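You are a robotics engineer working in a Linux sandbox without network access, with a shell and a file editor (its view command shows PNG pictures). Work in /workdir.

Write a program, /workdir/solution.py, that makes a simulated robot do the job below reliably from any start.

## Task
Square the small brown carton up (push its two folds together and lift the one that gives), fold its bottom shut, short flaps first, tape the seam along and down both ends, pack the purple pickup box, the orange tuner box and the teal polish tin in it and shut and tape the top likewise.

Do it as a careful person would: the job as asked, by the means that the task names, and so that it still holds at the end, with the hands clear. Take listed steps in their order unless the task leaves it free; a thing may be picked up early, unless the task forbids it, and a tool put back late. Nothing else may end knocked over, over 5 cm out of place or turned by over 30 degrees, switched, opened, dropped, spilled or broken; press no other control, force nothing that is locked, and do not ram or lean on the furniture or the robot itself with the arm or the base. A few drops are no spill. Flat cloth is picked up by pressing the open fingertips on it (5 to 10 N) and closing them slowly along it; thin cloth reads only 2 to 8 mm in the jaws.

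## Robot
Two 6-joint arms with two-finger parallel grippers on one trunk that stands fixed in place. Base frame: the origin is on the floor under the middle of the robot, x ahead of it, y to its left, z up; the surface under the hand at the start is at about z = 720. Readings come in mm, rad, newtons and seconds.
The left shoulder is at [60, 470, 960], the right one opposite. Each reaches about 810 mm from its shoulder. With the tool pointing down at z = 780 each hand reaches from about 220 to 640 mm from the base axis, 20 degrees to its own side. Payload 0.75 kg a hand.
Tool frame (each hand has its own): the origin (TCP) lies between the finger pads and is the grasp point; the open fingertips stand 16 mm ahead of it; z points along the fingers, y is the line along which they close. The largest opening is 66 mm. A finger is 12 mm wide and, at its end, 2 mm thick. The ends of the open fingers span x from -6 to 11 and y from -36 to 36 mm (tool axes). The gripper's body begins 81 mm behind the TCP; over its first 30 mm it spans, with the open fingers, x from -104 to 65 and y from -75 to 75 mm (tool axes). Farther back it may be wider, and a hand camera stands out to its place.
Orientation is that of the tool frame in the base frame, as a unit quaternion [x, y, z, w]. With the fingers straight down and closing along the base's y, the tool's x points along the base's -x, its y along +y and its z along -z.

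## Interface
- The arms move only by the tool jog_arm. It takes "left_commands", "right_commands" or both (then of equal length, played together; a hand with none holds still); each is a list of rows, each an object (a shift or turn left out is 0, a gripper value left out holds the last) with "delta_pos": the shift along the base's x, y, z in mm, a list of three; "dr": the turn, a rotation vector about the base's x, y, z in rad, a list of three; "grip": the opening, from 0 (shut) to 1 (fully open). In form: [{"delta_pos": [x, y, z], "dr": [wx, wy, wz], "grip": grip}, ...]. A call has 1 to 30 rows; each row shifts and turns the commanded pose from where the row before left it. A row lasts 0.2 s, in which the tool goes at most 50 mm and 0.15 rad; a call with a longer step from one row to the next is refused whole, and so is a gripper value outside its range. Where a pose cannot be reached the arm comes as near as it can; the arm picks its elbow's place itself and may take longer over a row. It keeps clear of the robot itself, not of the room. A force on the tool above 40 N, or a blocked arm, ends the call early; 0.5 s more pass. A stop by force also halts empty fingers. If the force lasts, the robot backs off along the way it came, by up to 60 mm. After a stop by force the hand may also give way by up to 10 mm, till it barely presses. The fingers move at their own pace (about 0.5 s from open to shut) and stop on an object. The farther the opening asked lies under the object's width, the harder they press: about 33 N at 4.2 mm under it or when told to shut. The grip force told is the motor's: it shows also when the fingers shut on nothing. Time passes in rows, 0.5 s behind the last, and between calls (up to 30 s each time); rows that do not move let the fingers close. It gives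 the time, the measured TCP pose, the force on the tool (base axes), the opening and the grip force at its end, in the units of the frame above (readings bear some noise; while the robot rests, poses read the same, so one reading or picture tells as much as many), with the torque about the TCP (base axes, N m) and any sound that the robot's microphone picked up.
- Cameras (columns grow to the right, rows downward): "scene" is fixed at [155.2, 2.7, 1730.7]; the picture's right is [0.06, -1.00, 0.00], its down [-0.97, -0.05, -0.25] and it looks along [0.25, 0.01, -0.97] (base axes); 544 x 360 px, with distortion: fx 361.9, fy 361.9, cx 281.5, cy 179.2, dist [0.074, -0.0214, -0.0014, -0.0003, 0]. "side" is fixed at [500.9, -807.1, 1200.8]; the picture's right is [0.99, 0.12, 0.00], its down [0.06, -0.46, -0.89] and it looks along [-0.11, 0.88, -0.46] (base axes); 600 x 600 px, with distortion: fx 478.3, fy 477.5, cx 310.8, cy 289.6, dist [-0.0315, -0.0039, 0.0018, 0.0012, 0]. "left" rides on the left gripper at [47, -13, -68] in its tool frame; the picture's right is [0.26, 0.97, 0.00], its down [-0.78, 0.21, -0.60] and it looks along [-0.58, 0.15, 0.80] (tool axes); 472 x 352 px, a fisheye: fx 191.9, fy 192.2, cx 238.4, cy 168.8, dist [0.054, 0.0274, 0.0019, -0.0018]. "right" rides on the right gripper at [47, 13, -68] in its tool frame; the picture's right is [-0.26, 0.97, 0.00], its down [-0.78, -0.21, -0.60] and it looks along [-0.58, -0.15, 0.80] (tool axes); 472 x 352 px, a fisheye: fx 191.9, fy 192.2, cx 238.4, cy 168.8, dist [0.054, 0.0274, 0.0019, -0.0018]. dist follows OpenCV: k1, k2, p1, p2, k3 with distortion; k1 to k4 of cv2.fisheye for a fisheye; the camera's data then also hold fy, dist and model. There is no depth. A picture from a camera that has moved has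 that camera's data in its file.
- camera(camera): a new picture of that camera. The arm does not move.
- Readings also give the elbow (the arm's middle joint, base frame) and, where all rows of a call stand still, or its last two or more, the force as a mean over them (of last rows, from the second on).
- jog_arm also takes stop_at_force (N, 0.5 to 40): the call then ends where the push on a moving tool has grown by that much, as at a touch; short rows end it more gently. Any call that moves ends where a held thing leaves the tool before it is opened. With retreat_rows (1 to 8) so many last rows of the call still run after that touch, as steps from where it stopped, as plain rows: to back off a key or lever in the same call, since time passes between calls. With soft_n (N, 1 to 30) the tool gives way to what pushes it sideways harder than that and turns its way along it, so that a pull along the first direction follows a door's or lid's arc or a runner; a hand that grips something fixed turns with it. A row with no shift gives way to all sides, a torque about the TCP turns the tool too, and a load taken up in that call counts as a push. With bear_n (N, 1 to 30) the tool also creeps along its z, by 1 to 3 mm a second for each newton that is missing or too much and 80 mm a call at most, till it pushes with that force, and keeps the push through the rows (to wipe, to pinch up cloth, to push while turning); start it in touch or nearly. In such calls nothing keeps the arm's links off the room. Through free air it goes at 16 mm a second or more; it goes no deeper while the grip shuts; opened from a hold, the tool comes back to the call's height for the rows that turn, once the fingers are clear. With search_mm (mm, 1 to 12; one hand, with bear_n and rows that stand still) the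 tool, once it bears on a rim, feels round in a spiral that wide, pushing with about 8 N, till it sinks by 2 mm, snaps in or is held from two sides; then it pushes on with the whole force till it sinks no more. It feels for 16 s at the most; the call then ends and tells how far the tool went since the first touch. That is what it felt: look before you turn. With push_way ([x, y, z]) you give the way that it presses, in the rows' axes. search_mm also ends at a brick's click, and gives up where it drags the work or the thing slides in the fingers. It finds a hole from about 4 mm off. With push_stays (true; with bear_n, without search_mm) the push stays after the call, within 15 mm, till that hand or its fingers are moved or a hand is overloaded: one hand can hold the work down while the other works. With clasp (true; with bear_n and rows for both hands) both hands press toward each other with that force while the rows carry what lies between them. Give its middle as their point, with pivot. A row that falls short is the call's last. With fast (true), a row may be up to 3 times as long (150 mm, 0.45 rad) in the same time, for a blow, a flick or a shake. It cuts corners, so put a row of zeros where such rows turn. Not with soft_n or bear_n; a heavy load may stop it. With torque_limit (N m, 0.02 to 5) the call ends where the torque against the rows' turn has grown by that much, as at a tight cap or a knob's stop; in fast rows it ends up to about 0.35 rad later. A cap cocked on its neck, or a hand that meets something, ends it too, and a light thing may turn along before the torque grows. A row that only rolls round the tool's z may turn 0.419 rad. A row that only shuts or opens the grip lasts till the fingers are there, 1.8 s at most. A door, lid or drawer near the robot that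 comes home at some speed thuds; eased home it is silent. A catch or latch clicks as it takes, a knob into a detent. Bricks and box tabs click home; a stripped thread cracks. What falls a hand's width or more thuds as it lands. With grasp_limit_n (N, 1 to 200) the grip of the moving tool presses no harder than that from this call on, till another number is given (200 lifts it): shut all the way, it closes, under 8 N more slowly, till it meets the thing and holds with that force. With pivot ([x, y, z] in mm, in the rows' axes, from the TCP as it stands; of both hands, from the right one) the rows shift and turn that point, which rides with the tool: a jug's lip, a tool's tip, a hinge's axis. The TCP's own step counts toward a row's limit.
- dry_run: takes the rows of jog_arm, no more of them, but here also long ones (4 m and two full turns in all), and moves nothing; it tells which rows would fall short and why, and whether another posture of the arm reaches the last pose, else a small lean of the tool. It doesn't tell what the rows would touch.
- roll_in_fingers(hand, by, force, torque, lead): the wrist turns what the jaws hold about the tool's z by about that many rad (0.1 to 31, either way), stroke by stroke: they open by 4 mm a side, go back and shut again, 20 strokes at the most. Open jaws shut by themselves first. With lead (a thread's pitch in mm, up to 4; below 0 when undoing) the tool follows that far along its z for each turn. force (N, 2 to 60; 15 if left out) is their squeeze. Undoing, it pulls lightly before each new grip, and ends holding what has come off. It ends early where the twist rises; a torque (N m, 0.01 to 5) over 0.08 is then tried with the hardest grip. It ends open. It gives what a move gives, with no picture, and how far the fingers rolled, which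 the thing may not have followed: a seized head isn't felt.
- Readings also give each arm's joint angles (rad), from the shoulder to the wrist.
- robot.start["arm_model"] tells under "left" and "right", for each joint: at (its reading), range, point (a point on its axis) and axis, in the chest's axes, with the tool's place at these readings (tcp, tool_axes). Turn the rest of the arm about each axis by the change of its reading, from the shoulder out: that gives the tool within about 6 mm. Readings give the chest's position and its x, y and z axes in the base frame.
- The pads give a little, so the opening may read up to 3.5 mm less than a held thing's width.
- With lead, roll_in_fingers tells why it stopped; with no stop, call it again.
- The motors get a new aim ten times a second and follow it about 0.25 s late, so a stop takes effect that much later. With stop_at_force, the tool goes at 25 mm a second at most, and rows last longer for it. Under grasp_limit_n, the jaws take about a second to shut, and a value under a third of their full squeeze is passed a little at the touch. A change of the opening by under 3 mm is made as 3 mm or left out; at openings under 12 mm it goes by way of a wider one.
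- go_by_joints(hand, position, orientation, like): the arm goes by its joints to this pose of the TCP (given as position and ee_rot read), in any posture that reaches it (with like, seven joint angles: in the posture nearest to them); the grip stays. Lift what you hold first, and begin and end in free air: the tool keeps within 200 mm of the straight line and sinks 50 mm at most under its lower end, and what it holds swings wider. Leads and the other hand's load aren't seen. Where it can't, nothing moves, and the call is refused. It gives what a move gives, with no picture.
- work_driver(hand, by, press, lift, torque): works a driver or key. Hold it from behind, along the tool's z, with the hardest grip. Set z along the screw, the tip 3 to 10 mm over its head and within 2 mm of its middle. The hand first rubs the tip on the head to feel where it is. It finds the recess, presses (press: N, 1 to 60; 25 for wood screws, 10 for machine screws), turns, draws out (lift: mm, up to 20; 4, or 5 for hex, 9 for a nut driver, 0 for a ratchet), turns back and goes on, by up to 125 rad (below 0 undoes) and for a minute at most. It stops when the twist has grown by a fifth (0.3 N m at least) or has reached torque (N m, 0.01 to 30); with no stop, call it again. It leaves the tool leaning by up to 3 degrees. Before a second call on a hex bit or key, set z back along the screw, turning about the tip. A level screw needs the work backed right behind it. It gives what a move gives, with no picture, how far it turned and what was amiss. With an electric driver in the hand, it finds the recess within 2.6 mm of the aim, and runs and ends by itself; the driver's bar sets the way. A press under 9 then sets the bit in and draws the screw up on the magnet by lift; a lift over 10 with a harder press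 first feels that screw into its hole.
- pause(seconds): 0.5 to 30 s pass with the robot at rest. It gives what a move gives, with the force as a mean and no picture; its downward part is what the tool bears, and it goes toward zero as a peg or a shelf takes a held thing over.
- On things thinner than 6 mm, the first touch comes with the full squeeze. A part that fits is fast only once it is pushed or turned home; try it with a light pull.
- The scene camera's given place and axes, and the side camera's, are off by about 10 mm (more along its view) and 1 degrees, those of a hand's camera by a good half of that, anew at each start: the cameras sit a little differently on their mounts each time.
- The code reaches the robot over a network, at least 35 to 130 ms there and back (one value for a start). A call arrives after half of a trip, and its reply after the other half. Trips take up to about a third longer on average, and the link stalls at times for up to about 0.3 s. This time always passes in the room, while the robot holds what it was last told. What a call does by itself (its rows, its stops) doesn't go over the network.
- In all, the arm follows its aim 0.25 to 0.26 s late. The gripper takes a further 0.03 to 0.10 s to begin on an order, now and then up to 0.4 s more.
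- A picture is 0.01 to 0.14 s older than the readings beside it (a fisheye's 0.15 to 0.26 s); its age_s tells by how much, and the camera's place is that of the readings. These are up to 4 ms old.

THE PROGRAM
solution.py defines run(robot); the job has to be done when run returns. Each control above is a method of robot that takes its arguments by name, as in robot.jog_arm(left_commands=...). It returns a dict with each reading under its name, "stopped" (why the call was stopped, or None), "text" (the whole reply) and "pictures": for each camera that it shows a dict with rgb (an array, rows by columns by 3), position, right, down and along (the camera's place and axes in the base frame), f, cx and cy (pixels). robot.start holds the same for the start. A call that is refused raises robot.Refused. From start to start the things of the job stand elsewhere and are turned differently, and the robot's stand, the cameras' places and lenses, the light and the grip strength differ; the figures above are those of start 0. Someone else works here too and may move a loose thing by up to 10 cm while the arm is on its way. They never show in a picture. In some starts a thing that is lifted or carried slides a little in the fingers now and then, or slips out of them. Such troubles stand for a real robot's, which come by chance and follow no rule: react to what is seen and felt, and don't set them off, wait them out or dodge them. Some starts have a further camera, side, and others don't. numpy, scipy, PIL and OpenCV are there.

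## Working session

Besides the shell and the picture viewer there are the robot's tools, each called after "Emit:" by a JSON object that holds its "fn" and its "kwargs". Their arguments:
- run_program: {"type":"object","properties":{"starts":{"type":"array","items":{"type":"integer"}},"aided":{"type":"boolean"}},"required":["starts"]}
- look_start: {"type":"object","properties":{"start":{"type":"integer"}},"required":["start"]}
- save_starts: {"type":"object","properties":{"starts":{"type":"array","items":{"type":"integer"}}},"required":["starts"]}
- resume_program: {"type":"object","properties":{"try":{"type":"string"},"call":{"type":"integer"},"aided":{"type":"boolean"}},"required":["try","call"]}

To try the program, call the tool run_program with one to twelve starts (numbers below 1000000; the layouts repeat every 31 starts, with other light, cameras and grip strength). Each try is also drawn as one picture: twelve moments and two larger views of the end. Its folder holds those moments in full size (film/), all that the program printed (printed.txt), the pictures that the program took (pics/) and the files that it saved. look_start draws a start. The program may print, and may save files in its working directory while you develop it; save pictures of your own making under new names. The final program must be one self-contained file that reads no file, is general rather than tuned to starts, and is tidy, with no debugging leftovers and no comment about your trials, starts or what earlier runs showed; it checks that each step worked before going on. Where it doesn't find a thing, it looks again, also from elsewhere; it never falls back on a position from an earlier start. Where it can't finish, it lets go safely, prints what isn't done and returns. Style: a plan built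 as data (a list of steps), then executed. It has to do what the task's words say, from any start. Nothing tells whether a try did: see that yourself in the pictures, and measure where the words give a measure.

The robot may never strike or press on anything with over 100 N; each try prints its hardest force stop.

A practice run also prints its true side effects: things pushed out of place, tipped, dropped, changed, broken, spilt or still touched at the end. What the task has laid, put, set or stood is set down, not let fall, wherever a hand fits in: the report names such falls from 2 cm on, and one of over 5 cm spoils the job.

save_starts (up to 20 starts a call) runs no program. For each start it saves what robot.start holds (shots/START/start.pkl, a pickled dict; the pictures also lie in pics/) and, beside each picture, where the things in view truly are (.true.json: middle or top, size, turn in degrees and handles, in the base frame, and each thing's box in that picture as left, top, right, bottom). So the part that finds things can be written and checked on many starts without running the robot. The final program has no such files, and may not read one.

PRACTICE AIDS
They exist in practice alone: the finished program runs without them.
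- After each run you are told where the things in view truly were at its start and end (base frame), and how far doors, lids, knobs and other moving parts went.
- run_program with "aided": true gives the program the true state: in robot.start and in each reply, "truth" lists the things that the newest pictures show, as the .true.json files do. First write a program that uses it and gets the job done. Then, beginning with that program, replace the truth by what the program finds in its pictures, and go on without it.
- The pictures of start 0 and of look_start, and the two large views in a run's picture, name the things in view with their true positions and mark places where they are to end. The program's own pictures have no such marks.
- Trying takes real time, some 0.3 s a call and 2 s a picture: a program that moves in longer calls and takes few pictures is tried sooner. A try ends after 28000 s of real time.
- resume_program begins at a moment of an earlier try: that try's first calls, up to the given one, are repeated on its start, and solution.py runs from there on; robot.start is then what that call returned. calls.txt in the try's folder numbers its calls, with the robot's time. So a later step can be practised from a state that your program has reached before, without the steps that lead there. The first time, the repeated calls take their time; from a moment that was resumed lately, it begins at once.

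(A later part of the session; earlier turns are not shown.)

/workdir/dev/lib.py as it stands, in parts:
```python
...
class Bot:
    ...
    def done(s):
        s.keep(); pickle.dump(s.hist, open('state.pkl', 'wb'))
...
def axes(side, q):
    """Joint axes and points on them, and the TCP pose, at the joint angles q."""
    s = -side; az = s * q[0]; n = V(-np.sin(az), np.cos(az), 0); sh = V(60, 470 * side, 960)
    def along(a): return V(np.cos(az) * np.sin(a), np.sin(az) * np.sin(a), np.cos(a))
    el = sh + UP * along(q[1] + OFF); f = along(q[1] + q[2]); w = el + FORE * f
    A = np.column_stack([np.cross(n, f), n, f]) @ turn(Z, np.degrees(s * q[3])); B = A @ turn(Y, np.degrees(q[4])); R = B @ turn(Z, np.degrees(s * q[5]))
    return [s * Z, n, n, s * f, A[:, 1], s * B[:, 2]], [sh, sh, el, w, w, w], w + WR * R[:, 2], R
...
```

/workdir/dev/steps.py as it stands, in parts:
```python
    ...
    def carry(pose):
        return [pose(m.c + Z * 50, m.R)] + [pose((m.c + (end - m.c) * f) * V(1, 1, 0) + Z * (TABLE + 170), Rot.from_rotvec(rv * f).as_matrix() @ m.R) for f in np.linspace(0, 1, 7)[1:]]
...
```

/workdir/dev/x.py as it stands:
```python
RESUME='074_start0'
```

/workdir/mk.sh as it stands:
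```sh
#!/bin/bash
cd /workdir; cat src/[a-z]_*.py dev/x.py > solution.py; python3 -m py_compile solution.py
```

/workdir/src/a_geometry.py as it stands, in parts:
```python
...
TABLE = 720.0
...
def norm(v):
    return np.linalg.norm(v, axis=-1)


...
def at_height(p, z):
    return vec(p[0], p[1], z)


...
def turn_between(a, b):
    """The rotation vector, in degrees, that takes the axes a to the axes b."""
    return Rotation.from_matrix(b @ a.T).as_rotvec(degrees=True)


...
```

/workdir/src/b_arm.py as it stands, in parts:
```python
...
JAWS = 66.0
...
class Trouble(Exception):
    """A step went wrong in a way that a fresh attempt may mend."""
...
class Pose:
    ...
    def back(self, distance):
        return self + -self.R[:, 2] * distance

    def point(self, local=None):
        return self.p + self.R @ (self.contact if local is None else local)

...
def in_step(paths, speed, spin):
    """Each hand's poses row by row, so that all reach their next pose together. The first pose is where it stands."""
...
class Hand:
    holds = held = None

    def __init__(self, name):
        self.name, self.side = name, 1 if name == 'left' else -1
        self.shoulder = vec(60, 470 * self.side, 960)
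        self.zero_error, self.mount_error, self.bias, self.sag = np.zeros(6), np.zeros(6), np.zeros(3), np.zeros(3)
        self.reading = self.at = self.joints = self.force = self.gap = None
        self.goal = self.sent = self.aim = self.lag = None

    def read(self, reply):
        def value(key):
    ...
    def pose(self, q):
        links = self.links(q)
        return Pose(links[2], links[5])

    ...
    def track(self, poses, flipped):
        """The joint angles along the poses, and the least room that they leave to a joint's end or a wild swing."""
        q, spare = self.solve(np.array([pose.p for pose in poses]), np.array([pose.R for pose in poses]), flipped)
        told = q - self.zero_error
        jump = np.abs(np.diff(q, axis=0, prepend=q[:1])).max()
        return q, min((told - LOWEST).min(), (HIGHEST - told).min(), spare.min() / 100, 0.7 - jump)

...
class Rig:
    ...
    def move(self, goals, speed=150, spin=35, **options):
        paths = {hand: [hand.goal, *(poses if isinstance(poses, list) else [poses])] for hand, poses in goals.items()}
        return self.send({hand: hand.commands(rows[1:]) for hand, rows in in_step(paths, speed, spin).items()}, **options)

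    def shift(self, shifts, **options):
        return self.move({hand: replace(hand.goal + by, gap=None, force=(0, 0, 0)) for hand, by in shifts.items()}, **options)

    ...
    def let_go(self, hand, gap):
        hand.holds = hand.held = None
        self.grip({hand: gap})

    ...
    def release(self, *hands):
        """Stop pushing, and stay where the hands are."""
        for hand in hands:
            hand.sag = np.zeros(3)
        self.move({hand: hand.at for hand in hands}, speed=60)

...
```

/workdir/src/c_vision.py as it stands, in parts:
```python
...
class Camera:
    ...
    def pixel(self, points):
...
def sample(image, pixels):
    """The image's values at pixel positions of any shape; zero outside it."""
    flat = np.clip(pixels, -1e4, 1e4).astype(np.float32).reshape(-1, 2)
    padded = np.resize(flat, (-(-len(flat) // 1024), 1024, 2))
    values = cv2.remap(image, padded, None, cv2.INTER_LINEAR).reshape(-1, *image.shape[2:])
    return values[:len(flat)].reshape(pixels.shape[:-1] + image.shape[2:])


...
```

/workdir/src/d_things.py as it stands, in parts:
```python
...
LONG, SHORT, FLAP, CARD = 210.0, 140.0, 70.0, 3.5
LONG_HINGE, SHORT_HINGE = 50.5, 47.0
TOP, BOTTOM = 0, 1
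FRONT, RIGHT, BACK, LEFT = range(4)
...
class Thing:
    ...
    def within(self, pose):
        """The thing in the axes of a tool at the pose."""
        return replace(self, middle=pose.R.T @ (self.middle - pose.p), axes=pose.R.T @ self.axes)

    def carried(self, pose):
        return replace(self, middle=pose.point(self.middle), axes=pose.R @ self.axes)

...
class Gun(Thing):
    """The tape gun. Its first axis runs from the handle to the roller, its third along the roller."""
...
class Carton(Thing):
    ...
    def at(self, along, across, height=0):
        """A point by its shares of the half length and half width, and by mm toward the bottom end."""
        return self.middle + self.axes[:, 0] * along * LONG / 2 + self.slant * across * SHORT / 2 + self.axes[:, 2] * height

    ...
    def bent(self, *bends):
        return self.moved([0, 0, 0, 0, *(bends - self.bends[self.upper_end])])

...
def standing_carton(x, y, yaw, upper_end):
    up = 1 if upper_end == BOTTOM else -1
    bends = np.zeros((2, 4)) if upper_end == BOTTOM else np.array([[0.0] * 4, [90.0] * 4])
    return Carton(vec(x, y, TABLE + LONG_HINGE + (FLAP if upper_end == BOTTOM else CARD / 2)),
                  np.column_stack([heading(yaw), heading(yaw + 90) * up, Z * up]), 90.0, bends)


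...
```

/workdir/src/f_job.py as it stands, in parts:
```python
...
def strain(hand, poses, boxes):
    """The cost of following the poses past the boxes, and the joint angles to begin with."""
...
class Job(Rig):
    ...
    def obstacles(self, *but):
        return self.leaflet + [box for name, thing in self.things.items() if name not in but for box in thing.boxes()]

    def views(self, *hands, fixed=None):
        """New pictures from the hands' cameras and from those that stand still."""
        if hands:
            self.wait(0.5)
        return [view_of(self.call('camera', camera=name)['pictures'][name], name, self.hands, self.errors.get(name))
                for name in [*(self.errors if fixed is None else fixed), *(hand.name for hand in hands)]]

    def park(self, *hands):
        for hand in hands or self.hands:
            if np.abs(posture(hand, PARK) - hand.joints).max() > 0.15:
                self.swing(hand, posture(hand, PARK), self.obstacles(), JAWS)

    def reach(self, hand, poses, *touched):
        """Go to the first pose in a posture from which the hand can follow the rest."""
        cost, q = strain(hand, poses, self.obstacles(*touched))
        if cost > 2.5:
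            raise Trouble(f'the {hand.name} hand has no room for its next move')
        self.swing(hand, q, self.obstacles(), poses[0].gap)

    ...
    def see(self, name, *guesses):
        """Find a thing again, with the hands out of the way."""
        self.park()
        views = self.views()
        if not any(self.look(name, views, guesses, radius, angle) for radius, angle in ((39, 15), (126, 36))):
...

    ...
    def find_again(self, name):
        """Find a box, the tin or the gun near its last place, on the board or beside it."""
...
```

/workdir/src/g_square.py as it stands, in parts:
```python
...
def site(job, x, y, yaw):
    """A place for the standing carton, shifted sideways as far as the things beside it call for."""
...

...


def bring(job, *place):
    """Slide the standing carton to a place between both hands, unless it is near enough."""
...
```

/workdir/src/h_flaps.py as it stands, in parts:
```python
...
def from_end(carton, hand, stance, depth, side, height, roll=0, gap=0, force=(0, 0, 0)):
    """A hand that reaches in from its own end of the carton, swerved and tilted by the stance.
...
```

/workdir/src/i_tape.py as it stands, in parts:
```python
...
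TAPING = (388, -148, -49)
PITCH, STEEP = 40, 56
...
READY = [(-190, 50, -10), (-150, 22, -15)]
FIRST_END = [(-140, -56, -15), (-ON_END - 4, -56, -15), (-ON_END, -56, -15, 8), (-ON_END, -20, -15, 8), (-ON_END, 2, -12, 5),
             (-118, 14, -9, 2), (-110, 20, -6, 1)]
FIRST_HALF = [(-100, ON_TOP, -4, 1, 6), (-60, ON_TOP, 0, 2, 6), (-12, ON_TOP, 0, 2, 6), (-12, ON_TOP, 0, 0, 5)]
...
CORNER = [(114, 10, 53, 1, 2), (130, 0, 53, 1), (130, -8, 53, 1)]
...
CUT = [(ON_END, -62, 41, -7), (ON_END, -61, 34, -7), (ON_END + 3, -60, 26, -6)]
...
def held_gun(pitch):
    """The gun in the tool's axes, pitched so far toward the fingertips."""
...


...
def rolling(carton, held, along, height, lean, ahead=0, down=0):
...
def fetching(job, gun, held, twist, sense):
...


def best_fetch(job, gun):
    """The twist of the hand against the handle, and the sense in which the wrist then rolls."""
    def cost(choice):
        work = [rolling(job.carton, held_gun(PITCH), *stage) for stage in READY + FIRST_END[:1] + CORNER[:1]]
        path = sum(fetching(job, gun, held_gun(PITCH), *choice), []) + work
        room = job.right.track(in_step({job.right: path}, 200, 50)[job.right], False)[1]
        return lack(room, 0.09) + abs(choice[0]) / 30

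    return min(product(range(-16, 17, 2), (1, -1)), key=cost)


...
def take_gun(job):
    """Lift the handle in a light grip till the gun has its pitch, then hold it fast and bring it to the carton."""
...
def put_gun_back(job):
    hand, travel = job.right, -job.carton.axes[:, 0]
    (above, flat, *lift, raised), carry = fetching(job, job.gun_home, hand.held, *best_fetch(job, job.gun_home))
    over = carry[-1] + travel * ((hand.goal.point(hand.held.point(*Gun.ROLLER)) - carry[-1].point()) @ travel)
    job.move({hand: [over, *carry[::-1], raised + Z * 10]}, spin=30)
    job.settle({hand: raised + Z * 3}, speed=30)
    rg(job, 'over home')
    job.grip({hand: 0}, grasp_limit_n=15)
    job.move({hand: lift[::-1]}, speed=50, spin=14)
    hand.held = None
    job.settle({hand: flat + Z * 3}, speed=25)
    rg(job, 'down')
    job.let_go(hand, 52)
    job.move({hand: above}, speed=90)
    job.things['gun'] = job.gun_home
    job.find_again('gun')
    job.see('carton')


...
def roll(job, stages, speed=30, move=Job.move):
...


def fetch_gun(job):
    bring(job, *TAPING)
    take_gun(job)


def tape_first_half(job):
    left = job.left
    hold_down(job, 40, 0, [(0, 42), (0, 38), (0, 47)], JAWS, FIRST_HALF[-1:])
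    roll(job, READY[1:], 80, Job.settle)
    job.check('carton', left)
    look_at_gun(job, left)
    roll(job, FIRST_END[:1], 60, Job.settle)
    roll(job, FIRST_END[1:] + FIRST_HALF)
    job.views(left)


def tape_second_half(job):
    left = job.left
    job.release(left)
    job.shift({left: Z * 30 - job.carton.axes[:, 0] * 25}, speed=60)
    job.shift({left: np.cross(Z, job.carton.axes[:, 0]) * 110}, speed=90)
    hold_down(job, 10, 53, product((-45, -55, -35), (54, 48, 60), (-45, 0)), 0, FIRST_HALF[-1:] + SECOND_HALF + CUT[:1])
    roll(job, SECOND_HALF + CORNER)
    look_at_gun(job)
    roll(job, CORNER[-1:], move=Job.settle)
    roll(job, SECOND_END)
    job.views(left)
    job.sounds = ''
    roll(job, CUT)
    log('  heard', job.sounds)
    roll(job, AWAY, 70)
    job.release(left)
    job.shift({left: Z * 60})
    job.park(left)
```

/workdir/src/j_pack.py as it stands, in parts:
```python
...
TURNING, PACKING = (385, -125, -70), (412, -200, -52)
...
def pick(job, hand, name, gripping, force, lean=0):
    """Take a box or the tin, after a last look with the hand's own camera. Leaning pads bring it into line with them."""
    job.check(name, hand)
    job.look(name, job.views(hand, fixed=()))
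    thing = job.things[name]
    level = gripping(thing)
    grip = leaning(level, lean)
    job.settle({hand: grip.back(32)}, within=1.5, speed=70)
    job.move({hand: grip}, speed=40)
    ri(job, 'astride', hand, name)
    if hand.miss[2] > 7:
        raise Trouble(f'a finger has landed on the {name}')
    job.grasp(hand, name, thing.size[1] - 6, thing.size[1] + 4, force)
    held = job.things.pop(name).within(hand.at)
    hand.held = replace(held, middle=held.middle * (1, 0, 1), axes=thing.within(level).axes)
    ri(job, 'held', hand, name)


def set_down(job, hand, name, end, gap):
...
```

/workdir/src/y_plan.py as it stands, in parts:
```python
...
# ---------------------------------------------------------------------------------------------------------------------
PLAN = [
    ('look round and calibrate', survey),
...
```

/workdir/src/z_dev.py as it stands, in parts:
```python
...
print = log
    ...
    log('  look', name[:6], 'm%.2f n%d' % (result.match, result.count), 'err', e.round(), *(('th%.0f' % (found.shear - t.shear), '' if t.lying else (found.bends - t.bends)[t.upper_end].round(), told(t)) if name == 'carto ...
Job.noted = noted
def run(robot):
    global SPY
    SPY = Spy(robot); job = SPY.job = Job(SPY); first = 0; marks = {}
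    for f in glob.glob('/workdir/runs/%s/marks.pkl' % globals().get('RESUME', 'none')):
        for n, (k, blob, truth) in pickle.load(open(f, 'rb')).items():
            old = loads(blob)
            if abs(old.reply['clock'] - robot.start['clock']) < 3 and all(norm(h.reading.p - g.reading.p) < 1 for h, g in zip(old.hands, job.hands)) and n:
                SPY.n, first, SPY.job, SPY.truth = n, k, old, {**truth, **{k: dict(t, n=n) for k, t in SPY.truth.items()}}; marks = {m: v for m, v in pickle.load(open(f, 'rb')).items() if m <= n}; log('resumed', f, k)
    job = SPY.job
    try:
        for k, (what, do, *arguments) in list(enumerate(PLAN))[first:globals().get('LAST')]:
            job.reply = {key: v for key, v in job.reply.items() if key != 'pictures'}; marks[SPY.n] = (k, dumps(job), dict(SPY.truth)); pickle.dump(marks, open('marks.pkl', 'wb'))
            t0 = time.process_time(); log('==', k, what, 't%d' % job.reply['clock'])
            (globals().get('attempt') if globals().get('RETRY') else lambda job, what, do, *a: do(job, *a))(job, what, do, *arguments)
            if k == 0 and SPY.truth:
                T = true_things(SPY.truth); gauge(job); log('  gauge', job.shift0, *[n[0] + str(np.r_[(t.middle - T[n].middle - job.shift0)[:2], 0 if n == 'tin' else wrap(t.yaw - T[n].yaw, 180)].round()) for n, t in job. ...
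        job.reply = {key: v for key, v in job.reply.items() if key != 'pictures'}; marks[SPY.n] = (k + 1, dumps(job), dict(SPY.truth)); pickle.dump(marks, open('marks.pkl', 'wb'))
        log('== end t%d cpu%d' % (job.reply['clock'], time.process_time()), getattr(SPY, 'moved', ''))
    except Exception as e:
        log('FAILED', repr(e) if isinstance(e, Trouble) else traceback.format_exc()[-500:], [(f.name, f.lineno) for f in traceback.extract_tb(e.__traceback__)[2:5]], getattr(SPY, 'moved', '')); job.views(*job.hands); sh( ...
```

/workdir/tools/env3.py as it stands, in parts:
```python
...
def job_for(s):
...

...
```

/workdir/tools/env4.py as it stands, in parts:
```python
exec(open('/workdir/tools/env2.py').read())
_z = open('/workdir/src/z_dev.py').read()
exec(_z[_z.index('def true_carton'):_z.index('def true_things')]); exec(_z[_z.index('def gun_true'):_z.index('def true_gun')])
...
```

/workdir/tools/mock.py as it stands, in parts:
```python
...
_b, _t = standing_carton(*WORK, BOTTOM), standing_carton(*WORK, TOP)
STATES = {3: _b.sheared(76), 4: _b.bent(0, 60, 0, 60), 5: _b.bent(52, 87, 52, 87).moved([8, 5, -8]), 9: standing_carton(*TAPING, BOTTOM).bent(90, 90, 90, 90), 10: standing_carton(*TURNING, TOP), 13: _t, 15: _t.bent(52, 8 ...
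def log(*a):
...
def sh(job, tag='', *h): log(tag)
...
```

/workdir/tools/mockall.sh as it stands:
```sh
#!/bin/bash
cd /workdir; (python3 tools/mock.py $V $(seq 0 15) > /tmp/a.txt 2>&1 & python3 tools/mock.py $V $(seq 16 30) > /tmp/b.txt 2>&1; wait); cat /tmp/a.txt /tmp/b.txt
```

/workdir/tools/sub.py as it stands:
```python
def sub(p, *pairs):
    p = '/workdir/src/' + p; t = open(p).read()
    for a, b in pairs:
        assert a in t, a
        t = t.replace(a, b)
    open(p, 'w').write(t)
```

View /workdir/view/m.png

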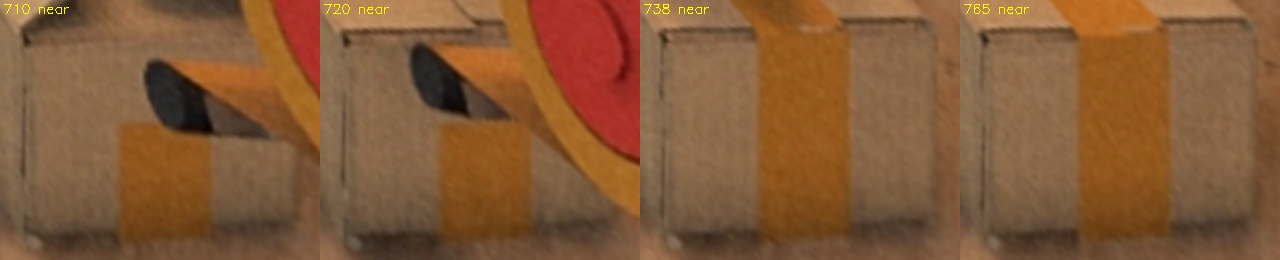

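```bash
cd /workdir; python3 - <<'E'
exec(open('tools/sub.py').read())
sub('i_tape.py', ("def best_fetch(job, gun):", "def best_fetch(job, gun, held):"),
("rolling(job.carton, held_gun(PITCH), *stage) for stage in READY + FIRST", "rolling(job.carton, held, *stage) for stage in READY + FIRST"),
("fetching(job, gun, held_gun(PITCH), *choice)", "fetching(job, gun, held, *choice)"),
("best_fetch(job, gun)\n", "best_fetch(job, gun, held)\n"),
("best_fetch(job, job.gun_home))", "best_fetch(job, job.gun_home, hand.held))"))
E
cat tools/mock_x.py; cat >> tools/mock_x.py <<'E'
Job.find_again = lambda job, name: (job.park(), job.things[name])[1]
E
cat > tools/t_fetch.py <<'E'
exec(open('/workdir/tools/env3.py').read())
for s in range(31):
    job = job_for(s); gun = job.things['gun']; o = []
    for end in (BOTTOM, TOP):
        job.things['carton'] = standing_carton(*site(job, *TAPING), end); held = held_gun(PITCH)
        ch = best_fetch(job, gun, held); work = [rolling(job.carton, held, *st) for st in READY + FIRST_END[:1] + CORNER[:1]]
        P = sum(fetching(job, gun, held, *ch), []); q, room = job.right.track(in_step({job.right: P + work}, 200, 50)[job.right], False)
        o += [ch, 'room %.2f' % room, 'q6 %.2f %.2f' % (q[:, 5].min(), q[:, 5].max()), 'q4 %.2f %.2f' % (q[:, 3].min(), q[:, 3].max()), 'cost %.1f' % strain(job.right, P, job.obstacles('gun'))[0]]
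    print(s, gun.middle[:2].round(), round(gun.yaw), *o)
E
python3 tools/t_fetch.py
```

```text
_commands = Hand.commands
def commands(h, goals):
    out = _commands(h, [replace(g, force=(0, 0, 0)) for g in goals]); h.goal = goals[-1]; return out
Hand.commands = commands
FRICTION = FRICTION * 0
tinted = lambda gun, views: (gun, 1)
0 [ 378. -535.] -15 (-16, -1) room 0.02 q6 -2.98 0.83 q4 -1.21 0.99 cost 0.8 (0, -1) room -0.32 q6 -3.14 1.08 q4 -1.24 1.20 cost 2.9
1 [ 433. -490.] 9 (2, 1) room 0.07 q6 -1.10 2.93 q4 -1.21 0.99 cost 0.4 (0, 1) room -0.32 q6 -1.38 2.95 q4 -1.24 1.20 cost 0.6
2 [ 489. -509.] -5 (16, 1) room 0.09 q6 -1.10 2.91 q4 -1.21 0.99 cost 0.3 (0, 1) room -0.32 q6 -1.38 3.11 q4 -1.24 1.20 cost 2.3
3 [ 358. -559.] 21 (0, 1) room 0.19 q6 -1.11 2.67 q4 -1.21 0.99 cost 0.0 (0, 1) room -0.30 q6 -1.39 2.67 q4 -1.25 1.20 cost 0.0
4 [ 420. -490.] 0 (14, 1) room 0.09 q6 -1.10 2.91 q4 -1.21 0.99 cost 0.3 (0, 1) room -0.32 q6 -1.38 3.07 q4 -1.24 1.20 cost 1.8
5 [ 376. -459.] -19 (-2, -1) room 0.09 q6 -2.91 0.83 q4 -1.21 0.99 cost 0.3 (0, -1) room -0.32 q6 -2.93 1.08 q4 -1.24 1.20 cost 0.4
6 [ 420. -490.] 0 (14, 1) room 0.09 q6 -1.10 2.91 q4 -1.21 0.99 cost 0.3 (0, 1) room -0.32 q6 -1.38 3.07 q4 -1.24 1.20 cost 1.8
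7 [ 389. -405.] -6 (-4, -1) room 0.07 q6 -2.93 0.83 q4 -1.21 0.99 cost 0.4 (0, -1) room -0.32 q6 -2.97 1.08 q4 -1.24 1.20 cost 0.7
8 [ 420. -490.] 0 (14, 1) room 0.09 q6 -1.10 2.91 q4 -1.21 0.99 cost 0.3 (0, 1) room -0.32 q6 -1.38 3.07 q4 -1.24 1.20 cost 1.8
9 [ 359. -492.] -5 (16, 1) room 0.04 q6 -1.10 2.96 q4 -1.21 0.99 cost 0.6 (0, 1) room -0.32 q6 -1.38 3.11 q4 -1.24 1.20 cost 2.4
10 [ 433. -453.] -25 (0, -1) room 0.17 q6 -2.83 0.83 q4 -1.21 0.99 cost 0.0 (0, -1) room -0.32 q6 -2.83 1.08 q4 -1.24 1.20 cost 0.0
11 [ 382. -454.] 21 (0, 1) room 0.11 q6 -1.10 2.89 q4 -1.21 0.99 cost 0.2 (0, 1) room -0.32 q6 -1.38 2.89 q4 -1.24 1.20 cost 0.2
12 [ 353. -460.] -18 (-4, -1) room 0.08 q6 -2.92 0.83 q4 -1.21 0.99 cost 0.4 (0, -1) room -0.32 q6 -2.96 1.08 q4 -1.24 1.20 cost 0.6
13 [ 420. -490.] 0 (14, 1) room 0.09 q6 -1.10 2.91 q4 -1.21 0.99 cost 0.3 (0, 1) room -0.32 q6 -1.38 3.07 q4 -1.24 1.20 cost 1.8
14 [ 420. -490.] 0 (14, 1) room 0.09 q6 -1.10 2.91 q4 -1.21 0.99 cost 0.3 (0, 1) room -0.32 q6 -1.38 3.07 q4 -1.24 1.20 cost 1.8
15 [ 420. -490.] 0 (14, 1) room 0.09 q6 -1.10 2.91 q4 -1.21 0.99 cost 0.3 (0, 1) room -0.32 q6 -1.38 3.07 q4 -1.24 1.20 cost 1.8
16 [ 394. -403.] 11 (16, 1) room 0.06 q6 -1.10 2.94 q4 -1.21 0.99 cost 0.5 (0, 1) room -0.32 q6 -1.38 3.11 q4 -1.24 1.20 cost 2.4
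17 [ 375. -549.] 20 (0, 1) room 0.18 q6 -1.10 2.70 q4 -1.21 0.99 cost 0.0 (0, 1) room -0.32 q6 -1.38 2.70 q4 -1.24 1.20 cost 0.0
18 [ 447. -504.] -7 (16, 1) room 0.05 q6 -1.10 2.95 q4 -1.21 0.99 cost 0.6 (0, 1) room -0.32 q6 -1.38 3.13 q4 -1.24 1.20 cost 2.8
19 [ 401. -400.] 0 (-10, -1) room 0.07 q6 -2.93 0.83 q4 -1.21 0.99 cost 0.4 (0, -1) room -0.32 q6 -3.04 1.08 q4 -1.24 1.20 cost 1.4
20 [ 420. -490.] 0 (14, 1) room 0.09 q6 -1.10 2.91 q4 -1.21 0.99 cost 0.3 (0, 1) room -0.32 q6 -1.38 3.07 q4 -1.24 1.20 cost 1.8
21 [ 505. -500.] -16 (-16, -1) room 0.02 q6 -2.81 0.83 q4 -1.21 0.99 cost 0.8 (0, -1) room -0.32 q6 -3.00 1.08 q4 -1.24 1.20 cost 1.0
22 [ 420. -490.] 0 (14, 1) room 0.09 q6 -1.10 2.91 q4 -1.21 0.99 cost 0.3 (0, 1) room -0.32 q6 -1.38 3.07 q4 -1.24 1.20 cost 1.8
23 [ 371. -564.] 21 (0, 1) room 0.19 q6 -1.15 2.66 q4 -1.22 1.00 cost 0.0 (0, 1) room -0.26 q6 -1.42 2.66 q4 -1.26 1.19 cost 0.0
24 [ 388. -476.] -7 (-16, -1) room 0.05 q6 -2.95 0.83 q4 -1.21 0.99 cost 0.5 (0, -1) room -0.32 q6 -3.11 1.08 q4 -1.24 1.20 cost 2.4
25 [ 420. -490.] 0 (14, 1) room 0.09 q6 -1.10 2.91 q4 -1.21 0.99 cost 0.3 (0, 1) room -0.32 q6 -1.38 3.07 q4 -1.24 1.20 cost 1.8
26 [ 347. -520.] 7 (0, 1) room 0.09 q6 -1.10 2.91 q4 -1.21 0.99 cost 0.3 (0, 1) room -0.32 q6 -1.38 2.91 q4 -1.24 1.20 cost 0.3
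27 [ 472. -511.] 15 (0, 1) room 0.17 q6 -1.10 2.83 q4 -1.21 0.99 cost 0.0 (0, 1) room -0.32 q6 -1.38 2.83 q4 -1.24 1.20 cost 0.0
28 [ 420. -490.] 0 (14, 1) room 0.09 q6 -1.10 2.91 q4 -1.21 0.99 cost 0.3 (0, 1) room -0.32 q6 -1.38 3.07 q4 -1.24 1.20 cost 1.8
29 [ 420. -490.] 0 (14, 1) room 0.09 q6 -1.10 2.91 q4 -1.21 0.99 cost 0.3 (0, 1) room -0.32 q6 -1.38 3.07 q4 -1.24 1.20 cost 1.8
30 [ 367. -477.] 2 (14, 1) room 0.07 q6 -1.10 2.93 q4 -1.21 0.99 cost 0.4 (0, 1) room -0.32 q6 -1.38 3.06 q4 -1.24 1.20 cost 1.8
```

```bash
cd /workdir; python3 - <<'E'
exec(open('tools/sub.py').read())
t=open('src/i_tape.py').read()
sub('i_tape.py', ("""        work = [rolling(job.carton, held, *stage) for stage in READY + FIRST_END[:1] + CORNER[:1]]
        path = sum(fetching(job, gun, held, *choice), []) + work
""", """        path = sum(fetching(job, gun, held, *choice), [])
"""), ("range(-16, 17, 2), (1, -1)", "range(-18, 19, 2), (1, -1)"),
("""    job.move({hand: [over, *carry[::-1], raised + Z * 10]}, spin=30)
""", """    nearest = min(range(len(carry)), key=lambda k: norm(carry[k].p - hand.goal.p))
    job.move({hand: [over] * (nearest >= len(carry) - 2) + [*carry[nearest::-1], raised + Z * 10]}, spin=30)
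"""),
("""    job.move({hand: above}, speed=90)
    job.things['gun'] = job.gun_home
    job.find_again('gun')
    job.see('carton')
""", """    job.things['gun'] = job.gun_home
    job.move({hand: above}, speed=90)
"""),
(t[t.index("def fetch_gun(job):"):t.index("def tape_first_half")], ""),
("""    roll(job, FIRST_END[1:] + FIRST_HALF)
    job.views(left)
""", """    roll(job, FIRST_END[1:] + FIRST_HALF)
"""),
("""    job.views(left)
    job.sounds = ''
    roll(job, CUT)
    log('  heard', job.sounds)
""", """    roll(job, CUT)
"""),
("""    job.shift({left: Z * 60})
    job.park(left)
""", '''    job.shift({left: Z * 60})
    job.park(left)


def stripe(view, start, end, across):
    """The share of the way from start to end on which a band of strong colour stands out from the card beside it."""
    offsets = np.arange(-62, 63, 2.0)
    pixels = view.camera.pixel(np.linspace(start, end, 12)[:, None] + offsets[:, None] * across)
    strength = sample(view.redness + view.yellowness, pixels)
    contrast = max((np.median(strength[:, abs(offsets - middle) < 16], 1) - np.median(strength[:, abs(offsets - middle) > 32], 1)
                    for middle in range(-16, 17, 4)), key=np.mean)
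    log('  stripe', view.name, (contrast * 100).round())
    return np.mean(contrast > 0.15)


def taped(job):
    """Whether the flaps stay flat, and tape shows along the seam and down both ends."""
    carton = job.carton
    if min(carton.bends[carton.upper_end, [FRONT, BACK]]) < 78:
        return False
    top, along, across = carton.middle + Z * LONG_HINGE, carton.axes[:, 0], np.cross(Z, carton.axes[:, 0])
    shares = [stripe(job.views(fixed=['scene'])[0], top - along * 96, top + along * 96, across)]
    for hand in job.hands:
        job.reach(hand, [replace(from_end(carton, hand, (0, 48), -90, 70, 30), gap=JAWS)])
        edge = top - along * hand.side * (LONG / 2 + CARD)
        shares.append(stripe(job.views(hand, fixed=())[0], edge - Z * 8, edge - Z * 38, across))
    return min(shares) > 0.8


def tape(job):
    if taped(job):
        return
    bring(job, *TAPING)
    job.find_again('gun')
    take_gun(job)
    tape_first_half(job)
    tape_second_half(job)
    put_gun_back(job)
    job.find_again('gun')
    job.see('carton', job.carton, job.carton.bent(52, 87, 52, 87))
    if not taped(job):
        raise Trouble('the tape does not hold the seam and both ends')
'''))
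sub('j_pack.py', ("""    held = job.things.pop(name).within(hand.at)
""", """    held, hand.source = job.things.pop(name).within(hand.at), hand.at
"""))
sub('b_arm.py', ("holds = held = None\n\n    def __init__", "holds = held = source = None\n\n    def __init__"))
t=open('src/y_plan.py').read()
open('src/y_plan.py','w').write(t[:t.index('PLAN = [')] + '''ATTEMPTS = 4
PLAN = [
    ('look round and calibrate', survey),
    ('square the carton up', square_up),
    ('stand it on end', stand_up),
    ('fold the short bottom flaps', fold_short_flaps),
    ('fold the long bottom flaps', fold_long_flaps),
    ('tape the bottom', tape),
    ('turn the carton over', turn_over),
    ('pack the purple box', pack, 'purple box'),
    ('pack the orange box', pack, 'orange box'),
    ('pack the tin', pack, 'tin'),
    ('fold the short top flaps', fold_short_flaps),
    ('fold the long top flaps', fold_long_flaps),
    ('tape the top', tape),
]


def let_go_safely(job):
    """Put down what the hands hold, and draw them back the way their fingers point."""
    job.release(*job.hands)
    for hand in sorted(job.hands, key=lambda hand: bool(hand.held)):
        name = hand.holds
        if hand.held and hand.gap < 10:
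            job.things[name] = hand.held.carried(hand.at)
            job.let_go(hand, JAWS)
        elif name == 'gun' and hand.held:
            job.shift({hand: Z * max(0, job.carton.middle[2] + 110 - hand.at.point(hand.held.point(*Gun.ROLLER))[2])}, speed=60)
            put_gun_back(job)
        elif hand.held:
            high = max(hand.at.p[2], TABLE + 255)
            job.move({hand: [replace(pose, p=at_height(pose.p, high)) for pose in (hand.at, hand.source)]}, speed=100)
            set_down(job, hand, name, hand.source, JAWS)
        elif name:
            job.let_go(hand, 52)
        if hand.at.p[2] < TABLE + 300:
            job.move({hand: [hand.goal.back(60), hand.goal.back(60) + Z * 50]}, speed=60)
        job.park(hand)


def attempt(job, what, do, *arguments):
    """Do a step, and after any trouble look afresh and try again. False if it cannot be done."""
    for number in range(ATTEMPTS):
        try:
            if number and 'carton' in job.things:
                job.see('carton')
            do(job, *arguments)
            return True
        except (Trouble, job.robot.Refused) as trouble:
            print(f'{what}: {trouble}')
            job.noted_trouble(trouble)
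        for _ in range(3):
            try:
                let_go_safely(job)
                break
            except (Trouble, job.robot.Refused) as trouble:
                print(f'letting go: {trouble}')
    return False
''')
sub('z_dev.py', ("""            (globals().get('attempt') if globals().get('RETRY') else lambda job, what, do, *a: do(job, *a))(job, what, do, *arguments)
""", """            if not globals().get('RETRY'): do(job, *arguments)
            elif not attempt(job, what, do, *arguments): raise Trouble('gave up')
"""), ("Job.noted = noted", """Job.noted = noted
def noted_trouble(job, e):
    log('TROUBLE', [(f.name, f.lineno) for f in traceback.extract_tb(e.__traceback__)[1:5]], getattr(SPY, 'moved', '')); job.views(*job.hands); sh(job, '', *job.hands)
Job.noted_trouble = noted_trouble"""))
sub('../tools/mock.py', ("9: standing_carton(*TAPING", "6: standing_carton(*TAPING"), ("10: standing_carton(*TURNING, TOP), 13: _t, 15:", "7: standing_carton(*TURNING, TOP), 10: _t, 12:"))
E
cat >> tools/mock_x.py <<'E'
stripe = lambda *a: 1
Job.views = lambda job, *h, **k: [None] if k.get('fixed') is not None else []
_look_at_gun = look_at_gun
E
A=12 tools/mockall.sh | cut -c1-300
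```

```text
0 | [190] 12 r things [93]:0 12 r things [94]:0 12 r things [95]:-1 12 r things [122]:0
1 | [199]
2 | [199] 12 r things [93]:2 12 r things [94]:2 12 r things [95]:2 12 r things [122]:2
3 | [195]
4 | [198]
5 | [192]
6 | [199]
7 | [192]
8 | [198]
9 | [198] 12 r things [93]:1 12 r things [94]:1 12 r things [95]:1 12 r things [122]:1
10 | [192]
11 | [197]
12 | [192]
13 | [198]
14 | [198]
15 | [198]
16 | [191] ('12', 'right', 'LIMIT', '[112]') ('12', 'right', 'LIMIT', '[113]') ('12', 'right', 'LIMIT', '[115]') ('12', 'right', 'LIMIT', '[116]') ('12', 'right', 'LIMIT', '[118]') ('12', 'right', 'LIMIT', '[120]') ('12', 'right', 'LIMIT', '[122]') ('12', 'right', 'LIMIT', '[218]') 12 r things [93]:
17 | [195]
18 | [198] 12 r things [93]:1 12 r things [94]:1 12 r things [95]:0 12 r things [122]:1
19 | [192]
20 | [198]
21 | [192]
22 | [198]
23 | [198]
24 | [193] 12 r things [93]:0 12 r things [94]:0 12 r things [95]:0 12 r things [122]:0
25 | [198]
26 | [198]
27 | [198]
28 | [198]
29 | [198]
30 | [198]
```

```bash
cd /workdir; python3 - <<'E'
exec(open('tools/sub.py').read())
sub('i_tape.py', ("key=lambda k: norm(carry[k].p - hand.goal.p))", "key=lambda k: norm(turn_between(carry[k].R, hand.goal.R)))"),
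("range(-18, 19, 2), (1, -1)", "range(-limit, limit + 1, 2), (1, -1)"), ("def best_fetch(job, gun, held):", "def best_fetch(job, gun, held, limit=16):"),
("best_fetch(job, job.gun_home, hand.held))", "best_fetch(job, job.gun_home, hand.held, 20))"))
E
A=12 python3 tools/mock.py 0 16 19 7 9| cut -c1-300; A=10 B=12 tools/mockall.sh | cut -c1-200 | grep -v "^[0-9]* | \[[0-9]*\]$"; echo "RETRY=1" > dev/x.py; ./mk.sh
cat > tools/sum.sh <<'E'
#!/bin/bash
# short account of the newest run (or run $1): troubles with the lines before them
cd /workdir; N=${1:-$(ls runs | tail -1 | cut -d_ -f1)}
for R in runs/${N}_*; do echo "# $R"; grep -E -B${B:-0} "TROUBLE|FAILED|REFUSED|== end|snap|thud|stopped|^[0-9]+ (letting|[a-z ]+: )" $R/log.txt | grep -v "^--" | grep -v "  ! heard: snap$" | cut -c1-${W:-230}; done
E
chmod +x tools/sum.sh
```

```text
0 | [190] 12 r things [93]:0 12 r things [94]:0 12 r things [95]:0 12 r things [122]:-1
16 | [197] 12 r things [93]:2 12 r things [94]:2 12 r things [95]:2 12 r things [122]:1
19 | [192]
7 | [192]
9 | [198] 12 r things [93]:2 12 r things [94]:2 12 r things [95]:2 12 r things [122]:0
```

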